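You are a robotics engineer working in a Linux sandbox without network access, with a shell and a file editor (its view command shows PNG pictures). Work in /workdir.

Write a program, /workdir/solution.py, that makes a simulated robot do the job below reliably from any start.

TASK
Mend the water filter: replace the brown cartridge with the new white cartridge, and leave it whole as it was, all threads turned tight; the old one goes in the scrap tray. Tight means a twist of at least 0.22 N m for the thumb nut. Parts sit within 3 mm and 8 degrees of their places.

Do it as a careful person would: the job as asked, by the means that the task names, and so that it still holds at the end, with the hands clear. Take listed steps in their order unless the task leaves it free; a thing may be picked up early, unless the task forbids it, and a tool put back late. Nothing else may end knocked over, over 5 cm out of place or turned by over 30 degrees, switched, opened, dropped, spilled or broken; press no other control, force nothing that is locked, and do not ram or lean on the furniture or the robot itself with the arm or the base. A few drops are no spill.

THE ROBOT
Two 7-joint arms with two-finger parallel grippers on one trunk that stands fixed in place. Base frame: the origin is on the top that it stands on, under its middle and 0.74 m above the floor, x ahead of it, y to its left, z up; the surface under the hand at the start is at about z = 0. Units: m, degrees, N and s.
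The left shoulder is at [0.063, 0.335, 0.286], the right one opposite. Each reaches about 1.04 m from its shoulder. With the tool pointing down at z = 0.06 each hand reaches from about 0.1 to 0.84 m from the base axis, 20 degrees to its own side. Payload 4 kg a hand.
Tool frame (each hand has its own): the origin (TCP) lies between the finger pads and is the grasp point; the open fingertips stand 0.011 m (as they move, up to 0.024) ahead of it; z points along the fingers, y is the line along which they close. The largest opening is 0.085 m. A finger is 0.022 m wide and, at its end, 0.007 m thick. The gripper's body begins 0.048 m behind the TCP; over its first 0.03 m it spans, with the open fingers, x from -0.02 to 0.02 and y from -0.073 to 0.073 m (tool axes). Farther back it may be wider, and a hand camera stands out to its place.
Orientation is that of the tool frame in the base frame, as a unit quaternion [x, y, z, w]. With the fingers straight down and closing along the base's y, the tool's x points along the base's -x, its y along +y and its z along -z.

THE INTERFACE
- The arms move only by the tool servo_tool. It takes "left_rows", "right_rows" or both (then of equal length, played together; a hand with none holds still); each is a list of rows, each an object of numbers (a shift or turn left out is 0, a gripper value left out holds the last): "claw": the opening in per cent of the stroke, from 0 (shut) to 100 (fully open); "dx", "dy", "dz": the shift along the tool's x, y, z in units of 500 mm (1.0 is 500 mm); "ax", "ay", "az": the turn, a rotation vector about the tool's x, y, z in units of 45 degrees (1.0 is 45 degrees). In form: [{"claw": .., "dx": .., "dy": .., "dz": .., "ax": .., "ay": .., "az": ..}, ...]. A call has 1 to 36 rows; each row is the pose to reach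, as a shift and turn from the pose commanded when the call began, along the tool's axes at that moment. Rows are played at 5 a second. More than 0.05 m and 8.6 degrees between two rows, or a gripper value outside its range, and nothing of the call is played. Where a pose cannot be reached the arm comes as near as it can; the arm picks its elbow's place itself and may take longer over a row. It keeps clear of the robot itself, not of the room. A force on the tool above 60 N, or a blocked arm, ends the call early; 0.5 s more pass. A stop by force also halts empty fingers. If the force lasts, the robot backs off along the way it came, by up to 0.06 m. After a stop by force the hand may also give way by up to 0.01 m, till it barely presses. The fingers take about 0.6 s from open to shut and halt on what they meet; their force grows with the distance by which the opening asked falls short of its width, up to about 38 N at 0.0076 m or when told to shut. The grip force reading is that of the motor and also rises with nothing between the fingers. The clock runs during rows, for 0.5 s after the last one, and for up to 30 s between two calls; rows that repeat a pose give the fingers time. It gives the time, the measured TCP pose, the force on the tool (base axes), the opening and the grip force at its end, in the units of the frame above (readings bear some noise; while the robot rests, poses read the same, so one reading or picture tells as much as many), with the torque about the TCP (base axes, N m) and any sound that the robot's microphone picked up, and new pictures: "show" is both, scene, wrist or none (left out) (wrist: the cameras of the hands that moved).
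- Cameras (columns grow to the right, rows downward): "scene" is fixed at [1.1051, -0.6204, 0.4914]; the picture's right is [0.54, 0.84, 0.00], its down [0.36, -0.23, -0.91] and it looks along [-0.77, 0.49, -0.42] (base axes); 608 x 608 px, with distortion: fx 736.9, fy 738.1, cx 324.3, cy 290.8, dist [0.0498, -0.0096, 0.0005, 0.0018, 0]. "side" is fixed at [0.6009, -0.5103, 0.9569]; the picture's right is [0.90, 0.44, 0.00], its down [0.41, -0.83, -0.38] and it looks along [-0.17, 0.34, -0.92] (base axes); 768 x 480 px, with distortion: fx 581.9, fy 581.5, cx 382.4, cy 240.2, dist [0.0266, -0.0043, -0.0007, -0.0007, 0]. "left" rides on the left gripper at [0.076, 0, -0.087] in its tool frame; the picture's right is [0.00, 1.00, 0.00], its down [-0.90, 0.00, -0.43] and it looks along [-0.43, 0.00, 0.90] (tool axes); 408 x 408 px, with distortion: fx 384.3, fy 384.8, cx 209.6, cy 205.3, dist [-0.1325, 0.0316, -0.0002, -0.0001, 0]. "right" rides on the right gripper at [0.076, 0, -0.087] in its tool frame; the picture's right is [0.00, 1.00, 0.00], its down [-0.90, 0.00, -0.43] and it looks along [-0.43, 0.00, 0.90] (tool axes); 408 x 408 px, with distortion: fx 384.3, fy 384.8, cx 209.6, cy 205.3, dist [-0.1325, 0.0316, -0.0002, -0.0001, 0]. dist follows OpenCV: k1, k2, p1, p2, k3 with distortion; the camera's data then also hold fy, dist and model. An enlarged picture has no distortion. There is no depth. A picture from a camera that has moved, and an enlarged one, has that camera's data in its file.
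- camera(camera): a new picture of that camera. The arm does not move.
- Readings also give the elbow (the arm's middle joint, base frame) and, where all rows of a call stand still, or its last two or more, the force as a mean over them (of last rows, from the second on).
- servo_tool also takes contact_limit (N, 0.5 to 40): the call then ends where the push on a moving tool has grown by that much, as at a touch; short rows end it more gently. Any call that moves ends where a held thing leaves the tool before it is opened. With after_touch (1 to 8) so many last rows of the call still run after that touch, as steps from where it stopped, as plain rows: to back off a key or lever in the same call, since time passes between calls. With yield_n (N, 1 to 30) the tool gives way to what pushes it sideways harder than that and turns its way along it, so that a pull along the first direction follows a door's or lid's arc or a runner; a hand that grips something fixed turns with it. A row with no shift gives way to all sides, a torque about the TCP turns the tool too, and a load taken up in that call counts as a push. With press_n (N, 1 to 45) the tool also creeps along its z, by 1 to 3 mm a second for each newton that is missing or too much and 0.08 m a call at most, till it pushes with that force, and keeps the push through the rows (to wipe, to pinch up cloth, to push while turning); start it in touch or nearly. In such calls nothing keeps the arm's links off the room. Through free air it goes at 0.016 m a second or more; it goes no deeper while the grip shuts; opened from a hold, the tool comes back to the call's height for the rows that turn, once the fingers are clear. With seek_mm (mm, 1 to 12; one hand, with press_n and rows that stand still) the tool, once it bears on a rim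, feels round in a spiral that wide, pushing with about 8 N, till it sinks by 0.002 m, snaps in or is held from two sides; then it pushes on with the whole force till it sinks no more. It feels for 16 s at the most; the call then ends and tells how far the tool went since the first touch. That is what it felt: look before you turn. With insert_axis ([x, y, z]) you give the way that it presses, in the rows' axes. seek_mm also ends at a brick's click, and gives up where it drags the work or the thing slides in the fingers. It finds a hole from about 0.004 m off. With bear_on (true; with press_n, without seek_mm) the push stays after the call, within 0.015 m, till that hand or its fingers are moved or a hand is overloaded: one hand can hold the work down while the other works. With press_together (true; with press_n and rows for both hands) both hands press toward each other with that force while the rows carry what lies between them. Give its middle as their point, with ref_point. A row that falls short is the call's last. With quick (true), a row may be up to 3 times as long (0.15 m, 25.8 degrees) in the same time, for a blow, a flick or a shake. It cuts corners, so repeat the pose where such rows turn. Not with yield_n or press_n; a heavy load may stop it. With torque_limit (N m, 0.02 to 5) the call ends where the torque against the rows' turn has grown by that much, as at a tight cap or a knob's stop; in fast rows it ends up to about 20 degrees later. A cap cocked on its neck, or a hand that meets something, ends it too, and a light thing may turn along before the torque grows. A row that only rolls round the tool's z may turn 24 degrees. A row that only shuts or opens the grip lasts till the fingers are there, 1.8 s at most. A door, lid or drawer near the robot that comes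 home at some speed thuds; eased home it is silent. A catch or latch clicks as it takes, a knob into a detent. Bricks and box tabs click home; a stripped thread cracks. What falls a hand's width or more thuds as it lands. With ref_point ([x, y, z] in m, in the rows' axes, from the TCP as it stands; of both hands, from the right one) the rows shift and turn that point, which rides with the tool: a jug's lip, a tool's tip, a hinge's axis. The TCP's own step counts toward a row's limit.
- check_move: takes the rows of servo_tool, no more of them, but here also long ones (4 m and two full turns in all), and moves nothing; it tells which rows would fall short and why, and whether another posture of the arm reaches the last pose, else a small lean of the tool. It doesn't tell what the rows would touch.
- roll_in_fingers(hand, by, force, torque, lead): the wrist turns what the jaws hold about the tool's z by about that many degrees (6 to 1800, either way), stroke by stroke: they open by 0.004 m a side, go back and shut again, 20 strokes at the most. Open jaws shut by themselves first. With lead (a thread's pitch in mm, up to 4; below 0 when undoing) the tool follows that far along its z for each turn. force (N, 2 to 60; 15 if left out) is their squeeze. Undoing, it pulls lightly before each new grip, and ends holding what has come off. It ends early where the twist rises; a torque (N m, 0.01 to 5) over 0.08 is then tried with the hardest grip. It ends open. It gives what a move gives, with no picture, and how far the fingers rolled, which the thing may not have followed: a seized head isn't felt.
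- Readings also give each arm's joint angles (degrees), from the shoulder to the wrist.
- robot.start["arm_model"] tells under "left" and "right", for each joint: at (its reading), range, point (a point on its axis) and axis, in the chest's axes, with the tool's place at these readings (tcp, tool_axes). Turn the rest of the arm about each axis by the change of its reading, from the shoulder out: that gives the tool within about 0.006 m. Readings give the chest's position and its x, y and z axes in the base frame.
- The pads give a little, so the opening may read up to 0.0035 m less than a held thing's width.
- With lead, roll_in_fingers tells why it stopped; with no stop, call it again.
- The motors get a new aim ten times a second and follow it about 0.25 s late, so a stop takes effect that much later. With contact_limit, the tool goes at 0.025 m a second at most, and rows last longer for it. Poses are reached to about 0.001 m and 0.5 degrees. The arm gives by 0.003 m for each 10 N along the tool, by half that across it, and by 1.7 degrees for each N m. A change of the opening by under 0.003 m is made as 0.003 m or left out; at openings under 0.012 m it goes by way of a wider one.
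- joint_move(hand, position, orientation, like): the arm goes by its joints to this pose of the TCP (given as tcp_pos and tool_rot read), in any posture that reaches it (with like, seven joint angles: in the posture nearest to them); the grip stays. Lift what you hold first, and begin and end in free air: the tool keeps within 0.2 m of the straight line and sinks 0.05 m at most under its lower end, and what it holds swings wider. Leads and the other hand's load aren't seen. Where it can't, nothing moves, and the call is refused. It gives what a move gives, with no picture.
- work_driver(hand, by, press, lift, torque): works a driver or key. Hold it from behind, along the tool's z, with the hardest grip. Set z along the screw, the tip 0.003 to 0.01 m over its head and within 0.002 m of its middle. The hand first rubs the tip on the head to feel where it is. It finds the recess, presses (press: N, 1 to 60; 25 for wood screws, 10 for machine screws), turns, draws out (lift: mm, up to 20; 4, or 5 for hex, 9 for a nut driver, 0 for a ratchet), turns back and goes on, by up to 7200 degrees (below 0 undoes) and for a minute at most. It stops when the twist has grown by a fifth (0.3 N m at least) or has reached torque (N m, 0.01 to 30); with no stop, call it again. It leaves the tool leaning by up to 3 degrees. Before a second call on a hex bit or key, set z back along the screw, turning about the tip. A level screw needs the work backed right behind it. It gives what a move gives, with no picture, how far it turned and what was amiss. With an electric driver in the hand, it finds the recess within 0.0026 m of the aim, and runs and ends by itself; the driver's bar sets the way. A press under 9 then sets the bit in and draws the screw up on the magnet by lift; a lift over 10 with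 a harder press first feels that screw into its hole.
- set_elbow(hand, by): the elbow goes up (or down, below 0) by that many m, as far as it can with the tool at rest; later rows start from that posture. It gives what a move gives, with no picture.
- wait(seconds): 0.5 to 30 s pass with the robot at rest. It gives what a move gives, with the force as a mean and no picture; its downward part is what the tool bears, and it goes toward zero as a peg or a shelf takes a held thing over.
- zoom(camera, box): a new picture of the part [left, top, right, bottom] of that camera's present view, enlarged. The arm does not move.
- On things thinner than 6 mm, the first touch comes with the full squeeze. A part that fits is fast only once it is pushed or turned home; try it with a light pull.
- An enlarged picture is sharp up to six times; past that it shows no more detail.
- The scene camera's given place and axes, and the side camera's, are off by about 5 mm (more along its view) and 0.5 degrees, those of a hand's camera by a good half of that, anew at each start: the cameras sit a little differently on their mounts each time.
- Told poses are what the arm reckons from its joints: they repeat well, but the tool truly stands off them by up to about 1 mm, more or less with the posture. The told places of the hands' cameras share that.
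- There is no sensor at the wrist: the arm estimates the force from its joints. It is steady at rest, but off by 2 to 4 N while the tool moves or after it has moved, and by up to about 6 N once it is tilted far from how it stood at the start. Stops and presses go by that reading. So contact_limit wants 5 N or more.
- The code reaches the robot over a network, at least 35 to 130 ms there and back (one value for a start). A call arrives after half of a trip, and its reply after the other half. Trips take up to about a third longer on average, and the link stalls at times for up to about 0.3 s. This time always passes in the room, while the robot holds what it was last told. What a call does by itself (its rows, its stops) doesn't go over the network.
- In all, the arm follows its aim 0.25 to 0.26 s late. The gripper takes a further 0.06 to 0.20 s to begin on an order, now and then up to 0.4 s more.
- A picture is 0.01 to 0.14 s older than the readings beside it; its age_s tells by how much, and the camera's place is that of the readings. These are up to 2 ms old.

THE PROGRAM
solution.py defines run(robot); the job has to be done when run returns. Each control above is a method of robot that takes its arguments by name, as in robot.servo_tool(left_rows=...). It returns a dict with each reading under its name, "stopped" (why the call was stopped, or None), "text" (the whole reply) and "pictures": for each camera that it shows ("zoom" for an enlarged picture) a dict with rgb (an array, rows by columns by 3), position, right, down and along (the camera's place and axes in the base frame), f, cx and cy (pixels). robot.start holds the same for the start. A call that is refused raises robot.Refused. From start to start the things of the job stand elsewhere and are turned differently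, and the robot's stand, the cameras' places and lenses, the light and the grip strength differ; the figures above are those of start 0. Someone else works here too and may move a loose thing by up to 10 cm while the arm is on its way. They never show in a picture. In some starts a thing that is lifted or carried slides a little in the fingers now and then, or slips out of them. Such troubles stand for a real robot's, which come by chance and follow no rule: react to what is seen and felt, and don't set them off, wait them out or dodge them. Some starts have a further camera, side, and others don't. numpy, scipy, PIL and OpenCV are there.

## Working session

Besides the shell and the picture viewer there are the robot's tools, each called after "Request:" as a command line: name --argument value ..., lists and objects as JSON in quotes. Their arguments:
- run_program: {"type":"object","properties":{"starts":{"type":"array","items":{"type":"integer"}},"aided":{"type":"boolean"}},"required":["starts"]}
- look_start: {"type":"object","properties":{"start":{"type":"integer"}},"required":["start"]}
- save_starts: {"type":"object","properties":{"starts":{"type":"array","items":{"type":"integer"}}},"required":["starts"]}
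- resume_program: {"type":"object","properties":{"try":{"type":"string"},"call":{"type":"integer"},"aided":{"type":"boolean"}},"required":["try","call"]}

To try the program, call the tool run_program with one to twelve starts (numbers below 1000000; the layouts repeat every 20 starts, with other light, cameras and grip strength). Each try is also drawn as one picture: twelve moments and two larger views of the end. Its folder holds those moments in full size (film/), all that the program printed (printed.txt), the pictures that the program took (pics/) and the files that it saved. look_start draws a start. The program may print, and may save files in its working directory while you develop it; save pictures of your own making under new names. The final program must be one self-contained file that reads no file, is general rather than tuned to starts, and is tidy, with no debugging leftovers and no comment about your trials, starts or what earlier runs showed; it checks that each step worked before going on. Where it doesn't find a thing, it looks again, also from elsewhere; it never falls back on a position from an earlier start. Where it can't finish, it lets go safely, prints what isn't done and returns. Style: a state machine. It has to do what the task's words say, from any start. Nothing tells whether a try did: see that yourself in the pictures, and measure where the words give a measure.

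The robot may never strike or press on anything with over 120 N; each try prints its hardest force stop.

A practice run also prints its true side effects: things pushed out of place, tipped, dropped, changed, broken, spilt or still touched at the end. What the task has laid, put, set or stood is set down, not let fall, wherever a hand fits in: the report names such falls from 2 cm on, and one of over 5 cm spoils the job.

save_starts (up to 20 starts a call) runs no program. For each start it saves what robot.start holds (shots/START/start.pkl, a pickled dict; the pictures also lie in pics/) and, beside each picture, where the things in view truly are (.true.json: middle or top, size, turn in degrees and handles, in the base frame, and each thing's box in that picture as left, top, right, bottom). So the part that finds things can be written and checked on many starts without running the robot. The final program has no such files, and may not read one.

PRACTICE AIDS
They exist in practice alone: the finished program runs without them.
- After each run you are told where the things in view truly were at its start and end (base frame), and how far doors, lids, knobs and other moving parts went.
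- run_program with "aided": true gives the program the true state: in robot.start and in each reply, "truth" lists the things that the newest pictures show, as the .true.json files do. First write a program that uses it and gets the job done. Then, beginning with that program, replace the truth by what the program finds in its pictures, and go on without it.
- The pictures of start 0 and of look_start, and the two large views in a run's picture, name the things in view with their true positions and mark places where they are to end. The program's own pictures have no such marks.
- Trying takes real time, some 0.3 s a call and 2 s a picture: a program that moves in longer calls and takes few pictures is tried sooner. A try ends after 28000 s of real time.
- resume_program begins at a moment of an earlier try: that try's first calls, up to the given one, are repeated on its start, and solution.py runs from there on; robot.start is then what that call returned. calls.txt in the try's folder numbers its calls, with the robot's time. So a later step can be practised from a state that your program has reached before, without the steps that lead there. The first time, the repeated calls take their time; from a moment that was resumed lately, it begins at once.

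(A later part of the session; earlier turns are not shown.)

```bash
cd /workdir && sed -n 1,420p src/e_job.py
```

```text
# ------------------------------------------------------------------ the job

AS_FOUND = [OLD, COLLAR, HOUSING, NUT]
MENDED = [NEW, COLLAR, HOUSING, NUT]
THREAD = 0.0075                 # how far the nut rises before it is free
SEATED = 0.0035                 # a part that is seen no higher than this over its seat is on it
NUT_STROKE = 120                # degrees; a whole number of the nut's flats
STIFF = 0.35                    # N m; a nut that should run freely is not forced beyond this
TIGHT = 0.38                    # N m; well over the twist asked for, and too little to turn the base
MOST_STEPS, MOST_SETBACKS = 120, 20

# Where the hand camera looks, from how far and with what tilt of the tool. The first three cover the table.
SURVEY = (((0.72, -0.17), 0.55, 50), ((0.27, -0.13), 0.42, 0), ((0.42, -0.18), 0.5, 0), ((0.45, -0.18), 0.55, 55),
          ((0.72, -0.17), 0.42, 15), ((0.55, -0.3), 0.45, 5), ((0.85, -0.1), 0.5, 55))


class State(Enum):
    MAKE_ROOM = auto()
    SURVEY = auto()
    CALIBRATE = auto()
    CHOOSE = auto()
    UNSCREW = auto()
    TAKE_OFF = auto()
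    FIND = auto()
    FETCH = auto()
    NUDGE = auto()
    PARK = auto()
    DISCARD = auto()
    FIT = auto()
    START_NUT = auto()
    SCREW_DOWN = auto()
    TIGHTEN = auto()
    INSPECT = auto()
    RECOVER = auto()
    GIVE_UP = auto()
    END = auto()


def note(*words):
    pass


class Job:
    """What is known of the work, and one method for each state; each returns the next state."""

    def __init__(self, robot):
        self.robot = robot
        self.arm = Arm(robot, "right")
        self.eye = Eye(self.arm)
        self.table = Table()
        self.site = None                # where the filter's axis meets the table
        self.stack = list(AS_FOUND)     # the parts on the rod, from the bottom up
        self.loose = {NEW: None}        # the pose of each part off the rod, or None if it has to be looked for
        self.held = None                # the part in the hand and its pose in the tool's axes
        self.lost_at = None             # where the hand was when a part went missing
        self.rise = 0.0                 # how far the top part of the stack stands over its seat
        self.astray = False             # whether that part has fallen there, and has to be taken off again
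        self.tried = []                 # the hand's poses in which it has tried in vain to get a part
        self.setbacks = []              # for each one, the state and how far the work had got
        self.surveyed = self.calibrated = self.discarded = self.tight = False

    # -------------------------------------------------------------- moving about

    def obstacles(self, but=None):
        things = [(part, pose) for part, pose in self.loose.items() if pose and part != but]
        if self.site is not None:
            things += [(part, self.on_rod(part)) for part in self.stack]
        return self.table.heights(self.site, things)

    def on_rod(self, part):
        """The pose of a part of the stack."""
        return Pose(self.site + (part.seat + self.rise * (part == self.stack[-1])) * UP, UP)

    def bulk(self):
        """Points that fill the hand and its load, in the tool's axes."""
        return np.vstack([hand_points(self.arm.gap)] + ([hull_points(*self.held)] if self.held else []))

    def route(self, tcp, axes):
        """Up, across over everything on the way, and down to a pose."""
        stops = [(self.arm.tcp, self.arm.axes), (tcp, axes)]
        twists = [wrapped(bearing(facing[:, 0]) - outward(point)) for point, facing in stops]
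        if abs(twists[0] - twists[1]) > 150:    # the shorter way round may lead past the wrist's end
            halfway = (self.arm.tcp + tcp) / 2
            stops.insert(1, (halfway, hand_axes(outward(halfway) + np.mean(twists))))
        heights, bulk = cv2.dilate(self.obstacles(), disc(5)), self.bulk()
        if not self.held and np.linalg.norm(on_table(tcp - self.arm.tcp)) > 0.05:
            heights = np.maximum(heights, HOUSING.height)   # loose things may have been moved
        level = 0.0
        for (start, attitude), (end, facing) in zip(stops, stops[1:]):
            spin = Rotation.from_matrix(attitude.T @ facing).as_rotvec(degrees=True)
            for share in np.linspace(0, 1, 25):
                points = on_table(start + share * (end - start)) + bulk @ (attitude @ turn(spin, share)).T
                level = max(level, (self.table.at(heights, points) - points[:, 2]).max() + 0.015)
        over = [(drawn_into_reach(on_table(point) + max(point[2], level) * UP, facing), facing)
                for point, facing in stops]
        return over + [(tcp, axes)]

    def travel(self, tcp, axes, gap=None, may_unwind=True):
        if not alike((tcp, axes), self.arm.pose, 0.02, 15):
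            for stop in self.route(tcp, axes)[:-1]:
                if not alike(stop, self.arm.pose) and not alike(stop, (tcp, axes)):
                    self.arm.move(*stop, gap=gap)
        self.arm.move(tcp, axes, gap=gap, rest=True)
        if may_unwind and not self.held and self.arm.wound_up:
            self.arm.unwind()
            self.travel(tcp, axes, gap, may_unwind=False)

    def rated(self, options, gap, heights):
        """The options that the hand can safely come near, with the cost of what it might meet there or has met."""
        hand = hand_points(gap)
        for option in options:
            _, tcp, axes, _ = option
            points, back = tcp + hand @ axes.T, stand_off(axes)
            reachable = within_reach(tcp, axes) and within_reach(tcp + back, axes)
            if reachable and self.table.crowding(heights, points + back) < 1:
                failures = sum(0.3 * alike(tried, (tcp, axes), 0.02, 360) + 0.7 * alike(tried, (tcp, axes), 0.02, 25)
                               for tried in self.tried)
                yield option.dearer(self.table.crowding(heights, points) + failures)

    def best(self, options):
        """The cheapest option that the arm can get to."""
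        for option in sorted(options, key=lambda option: option.cost)[:25]:
            _, tcp, axes, _ = option
            if self.arm.can_follow(self.route(tcp + stand_off(axes), axes) + [(tcp, axes)]):
                note("option", round(option.cost, 2), tcp.round(3), "yaw", round(bearing(axes[:, 0])), "z", axes[:, 2].round(2), option.push)
                return option
        raise Setback("no way to reach there")

    def grasps(self, part, pose, heights):
        return self.rated(grasp_options(part, pose), open_gap(part), heights)

    def nudges(self, part, pose, heights):
        """Rated ways to push a part aside; each also costs what taking it up from there will."""
        if pose.axis[2] ** 2 > 0.5 and part.height > 2 * part.radius:
            return      # it would topple
        inland = self.table.depth_in(self.table.extent())
        for way in (heading(bearing(pose.axis) + degrees) for degrees in range(0, 360, 30)):
            pushed = Pose(pose.foot + NUDGE * way, pose.axis)
            if self.table.at(inland, middle(part, pushed)) > 0.025:
                then = (self.table.crowding(heights, hull_points(part, pushed) + 0.002 * UP)
                        + least_cost(self.grasps(part, pushed, heights)))
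                for option in self.rated(nudge_options(part, pose, way), 0.0, heights):
                    hand = option.tcp + option.push + hand_points(0.0) @ option.axes.T
                    yield option.dearer(then + self.table.crowding(heights, hand))

    def hemmed_in(self, part):
        """Whether a loose part lies so close to something that it is better pushed aside first."""
        pose, heights = self.loose[part], self.obstacles(but=part)
        cost = least_cost(self.grasps(part, pose, heights))
        in_the_open = least_cost(grasp for grasp in grasp_options(part, pose) if within_reach(grasp.tcp, grasp.axes))
        return cost > in_the_open + NUDGE_COST and least_cost(self.nudges(part, pose, heights)) < cost

    def placings(self, spots, may_lie):
        """Rated ways to set the held part down; laying it down also costs what taking it up again will."""
        (part, held), heights = self.held, self.obstacles()
        for option in self.rated(placing_options(part, held, spots, may_lie), open_gap(part), heights):
            pose = from_tool(held, option.tcp, option.axes)
            yield option.dearer(least_cost(self.grasps(part, pose, heights))) if pose.axis[2] < 0.6 else option

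    # -------------------------------------------------------------- looking

    def look(self, point=None, radius=None):
        return self.eye.look(point, radius, self.held)

    def views_from(self, viewpoints):
        """Pictures of the table from one viewpoint after the other, entered in the map."""
        for place, distance, tilt in viewpoints:
            axes = hand_axes(outward(on_table(place)), tilt)
            tcp = drawn_into_reach(self.eye.viewpoint(on_table(place), distance, axes), axes)
            self.travel(tcp, axes, None if self.held else STROKE)
            view = self.look()
            self.table.note(view)
            yield view

    def map_table(self):
        """Map the table afresh."""
        views = list(self.views_from(SURVEY[:3]))
        self.table = Table(views)
        return views

    def places(self, part, centre=None, radius=1.0):
        """Where a part may rest: on the table, away from the other parts, or on the filter's base."""
        region = self.table.extent()
        if centre is not None:
            region = (region | (self.table.distance_to(centre) < 0.02)) & (self.table.distance_to(centre) < radius)
        for other, pose in self.loose.items():
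            if pose and other != part:
                region &= self.table.distance_to(middle(other, pose)) > other.radius + 0.005
        levels = np.full(region.shape, 0.003)
        if part in self.loose and self.site is not None:
            region &= self.table.distance_to(self.site) > 0.015
            levels[self.table.distance_to(self.site) < BASE_RADIUS] = BASE_TOP
        return self.table.grid[region] + levels[region][:, None] * UP

    def search(self, part, views):
        """Find a part, or the filter, in the wide pictures as they are taken; enlargements confirm it."""
        doubtful = []
        for view in views:
            for guess in detect(view, part, self.places(part), part in self.loose)[:3]:
                if guess.score > 0.4:
                    centre = middle(part, guess.pose)
                    fit = self.nearby(self.look(centre, part.height / 2 + 0.04), part, centre, 0.03)
                    note("search", part.name, centre.round(3), f"{guess.edges:.2f} {guess.colour:.2f}", fit and f"{fit.edges:.2f} {fit.colour:.2f} {fit.in_sight:.2f}")
                    if fit and fit.score > (0.8 if part in self.loose else 0.5):
                        return fit.pose
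                    doubtful += [fit] if fit and (fit.score > 0.65 or part not in self.loose) else []
        if not doubtful:
            raise Setback(f"the {part.name} is not to be seen")
        return max(doubtful, key=lambda fit: fit.score).pose

    def nearby(self, view, part, centre, radius):
        """The best fit of a part, or the filter, within `radius` of a place, if it is a good one."""
        fits = detect(view, part, self.places(part, centre, radius), part in self.loose)[:3]
        if part in self.loose:
            fits = [fit_loose(view, part, fit.pose) for fit in fits]
        fits = [fit for fit in fits if fit.in_sight > 0.6 and fit.good(0.6 if part in self.loose else 0.5)]
        return max(fits, key=lambda fit: fit.score, default=None)

    def sight_filter(self):
        """Look for the filter from where the hand is, and update its site. Tells whether it has stayed put."""
        body = assembly(self.stack, self.rise)
        fit = fit_resting(self.look(self.site + 0.09 * UP, 0.07), body.shape, Pose(self.site, UP), 0.006, 0.0004)
        note("filter", len(self.stack), (fit.pose.foot * 1000).round(1), f"{fit.edges:.2f} {fit.colour:.2f}")
        if not fit.good(0.5):
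            fit = self.nearby(self.look(), body, self.site, 0.13)
        if not fit:
            self.surveyed = False
            raise Setback("the filter is not where it was")
        stayed, self.site = np.linalg.norm(on_table(fit.pose.foot) - self.site) < 0.008, on_table(fit.pose.foot)
        if not stayed:
            self.table.note(self.look(), replace=True)
        return stayed

    def over_filter(self, hand_pose, gap=None):
        """Bring the hand to `hand_pose()`, which depends on the filter's site, wherever the filter now stands."""
        for _ in range(3):
            self.travel(*hand_pose(), gap)
            if self.sight_filter():
                return
        raise Setback("the filter keeps moving")

    def above_rod(self, height, yaw=0):
        return self.site + height * UP, hand_axes(outward(self.site) + yaw)

    def rise_on_rod(self, part):
        """How far over its seat a part is seen on the rod, seated or caught near its end; None if it is not there."""
        self.travel(*self.above_rod(0.2), STROKE)
        shape = tuple(drum._replace(edges=drum.edges.replace("b", "")) for drum in part.shape if drum.face)
        fits = []
        for heights in ([part.seat], np.linspace(ROD_SHOULDER, ROD_TOP, 3) - part.hollow):
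            view = self.look(self.site + (heights[0] + part.height) * UP, 0.05)
            fits += [fit_outline([view], shape, lambda shift: Pose(self.site + height * UP + shift, UP),
                                 [0.001, 0.001, 0.003], 0.003) for height in heights]
            fit = max(fits, key=lambda fit: fit.score)
            note("on rod", part.name, ((fit.pose.foot - self.site - part.seat * UP) * 1000).round(1), f"{fit.edges:.2f} {fit.colour:.2f} {fit.in_sight:.2f}")
            if fit.score > 0.82:
                break
        if fit.edges > 0.7 and fit.colour > 0.35 and np.linalg.norm(fit.values[:2]) < 0.006:
            return max(fit.pose.foot[2] - part.seat, 0.0)
        return None

    def fits_next(self, part):
        stack = self.stack + [part]
        return stack in (AS_FOUND[:len(stack)], MENDED[:len(stack)])

    def count_to_stack(self, part, rise):
        """Note that a part has been seen on the rod, that far over its seat."""
        del self.loose[part]
        self.stack.append(part)
        self.astray = bool(rise > SEATED or part == NUT)
        self.rise = rise * self.astray

    def found_on_rod(self, part):
        rise = self.rise_on_rod(part) if self.fits_next(part) else None
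        if rise is not None:
            self.count_to_stack(part, rise)
        return rise is not None

    # -------------------------------------------------------------- holding

    def gripping(self, part):
        return -0.005 < self.arm.gap - 2 * part.radius < 0.003

    def approach(self, part, options):
        """Bring the open hand near a loose part for the best of `options(part, pose, heights)`, and look from there.

        Returns that option, shifted to where the part is then seen.
        """
        for _ in range(4):
            pose = self.loose[part]
            option = self.best(options(part, pose, self.obstacles(but=part)))
            self.travel(option.tcp + stand_off(option.axes), option.axes, open_gap(part))
            fit = fit_loose(self.look(middle(part, pose), part.height / 2 + 0.03), part, pose)
            note("loose", part.name, (middle(part, fit.pose) * 1000).round(1), fit.pose.axis.round(2), f"{fit.edges:.2f} {fit.colour:.2f} {fit.in_sight:.2f}")
            if not fit.good():
                fit = self.nearby(self.look(), part, middle(part, pose), 0.13)
            if not fit:
                raise Setback(f"the {part.name} is not where it was")
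            self.loose[part] = fit.pose
            shift = middle(part, fit.pose) - middle(part, pose)
            if np.linalg.norm(shift) < 0.012 and angle_between(fit.pose.axis, pose.axis) < 8:
                return option._replace(tcp=option.tcp + shift)
        raise Setback(f"the {part.name} keeps moving")

    def lose_track(self, part):
        self.loose[part], self.lost_at = None, middle(part, self.loose[part])

    @contextlib.contextmanager
    def found_anew_on_setback(self, part):
        try:
            yield
        except Setback:
            self.lose_track(part)
            raise

    def take(self, part, pose, tcp, axes):
        """Lower the open hand to a grasp, and shut it on the part."""
        for _ in range(2):
            self.arm.align(tcp + 0.6 * stand_off(axes), axes)
            if not self.arm.feel(tcp, step=0.004, limit=7):
                self.arm.align(tcp, axes)
            if np.linalg.norm(self.arm.tcp - tcp) < 0.007:
                break
            note("met", ((self.arm.tcp - tcp) * 1000).round(1), self.arm.read("contact_force"))
        else:
            raise Setback(f"the hand met something on its way to the {part.name}")
        self.arm.set_gap(0)
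        if not self.gripping(part):
            raise Setback(f"the fingers missed the {part.name}")
        if part in self.loose and self.arm.gap > 2 * part.radius + 0.0013:
            raise Setback(f"the fingers have caught more than the {part.name}")
        foot, axis = to_tool(pose, *self.arm.measured())
        if part.reversible and axis[2] > 0.1:
            foot, axis = foot + part.height * axis, -axis
        self.held = (part, Pose(foot * [1, 0, 1], unit(axis * [1, 0, 1])))

    def check_hold(self):
        """See how the part now sits in the fingers. Tells whether that could be made out."""
        part, pose = self.held
        if not self.gripping(part):
            raise Setback(f"the {part.name} has left the fingers")
        centre = middle(part, from_tool(pose, *self.arm.pose))
        fit = fit_held(self.eye.look(centre, max(0.032, 0.62 * part.height)), part, pose)
        note("hold", part.name, (fit.pose.foot * 1000).round(1), f"slant {slant_of(fit.pose):.1f} was", (pose.foot * 1000).round(1), f"{slant_of(pose):.1f}", f"{fit.edges:.2f}")
        if fit.edges > 0.7:
            self.held = (part, fit.pose)
        return fit.edges > 0.7

    def held_squarely(self):
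        """Whether the grasp will do to thread the part over the rod."""
        part, pose = self.held
        top = pose.foot + part.height * pose.axis
        return abs(slant_of(pose)) < (4 if part == NUT else 12) and abs(top[0]) < (0.003 if part == NUT else 0.008)

    def let_go(self, part):
        self.held = None
        self.arm.set_gap(open_gap(part))
        self.arm.move(self.arm.tcp + stand_off(self.arm.axes), step=0.012, rest=True)

    def put_down(self, merits, level, may_lie):
        """Set the held part down on a good place of the map that `merits()` gives, after a fresh look at it."""
        for _ in range(5):
            if not np.isfinite(merits()).any():
                self.map_table()
            part, held = self.held
            spots = [(cost, place + level * UP) for cost, place in self.table.best_spots(merits())]
            _, tcp, axes, _ = self.best(self.placings(spots, may_lie))
            planned = from_tool(held, tcp, axes)
            self.travel(drawn_into_reach(tcp + stand_off(axes), axes), axes)
            self.table.note(self.look(), replace=True)
            if np.isfinite(self.table.at(merits(slack=0.005), middle(part, planned))):
                break
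        else:
            raise Setback(f"no free place for the {part.name}")
        self.check_hold()
        axes = squared(axes, self.held[1], planned.axis)
        tcp = planned.foot - axes @ self.held[1].foot
        self.arm.move(tcp + 0.016 * UP, axes, step=0.015)
        if not self.arm.feel(tcp - 0.012 * UP):
            raise Setback(f"nothing bore the {part.name}")
        note("touch", ((self.arm.tcp - tcp) * 1000).round(1))
        if self.arm.tcp[2] > tcp[2] + 0.013:
            raise Setback(f"something is in the way of the {part.name}")
        self.loose[part] = resting(part, on_table(middle(part, planned)) + level * UP,
                                   UP if planned.axis[2] > 0.6 else planned.axis)
        self.let_go(part)

    def table_merits(self, slack=0.0):
        """Rate bare wood near the filter, with room for the hand all round, where the hand can point straight down."""
        bare = self.table.grown(self.table.depth_in(self.table.maps["wood"]) > 0.006, 0.01)
        room = self.table.depth_in(bare & (self.obstacles() == 0))
        inland = np.minimum(self.table.depth_in(self.table.extent()), 0.12)
        merit = 12 * np.minimum(room, 0.075) + 4 * inland - 1.5 * self.table.distance_to(self.site)
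        handy = abs(self.table.distance_to(SHOULDER) - 0.47) < 0.18 + slack
        return np.where(handy & (room > 0.04 - 2 * slack), merit, -np.inf)

    def tray_merits(self, slack=0.0):
        room = self.table.depth_in(self.table.closed(self.table.maps["tray"], 0.008))
        return np.where(room > 0.033 - slack, 20 * room, -np.inf)

    # -------------------------------------------------------------- the rod and the nut

    def threading(self, height, back=0.0):
        """The hand's pose that holds the part upright with its foot at that height, over the rod or short of it."""
        axes = squared(hand_axes(outward(self.site)), self.held[1], UP)
        return self.site + height * UP - back * heading(outward(self.site)) - axes @ self.held[1].foot, axes

    def sight_rod(self):
        """With the held part just short of the rod, see exactly where the rod's end is."""
        self.over_filter(lambda: self.threading(ROD_TOP + 0.016, back=self.held[0].radius + 0.014))
        tip = fit_outline([self.look(self.site + ROD_TOP * UP, 0.02)], ROD_TIP,
                          lambda shift: Pose(self.site + shift, UP), [0.002, 0.002, 0.0002], 0.002)
        note("tip", (tip.values * 1000).round(1), f"{tip.edges:.2f}")
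        if tip.good(0.5):
            self.site = on_table(tip.pose.foot)

    def foot_height(self):
        return from_tool(self.held[1], *self.arm.pose).foot[2]

    def lower_through(self, *stages):
```

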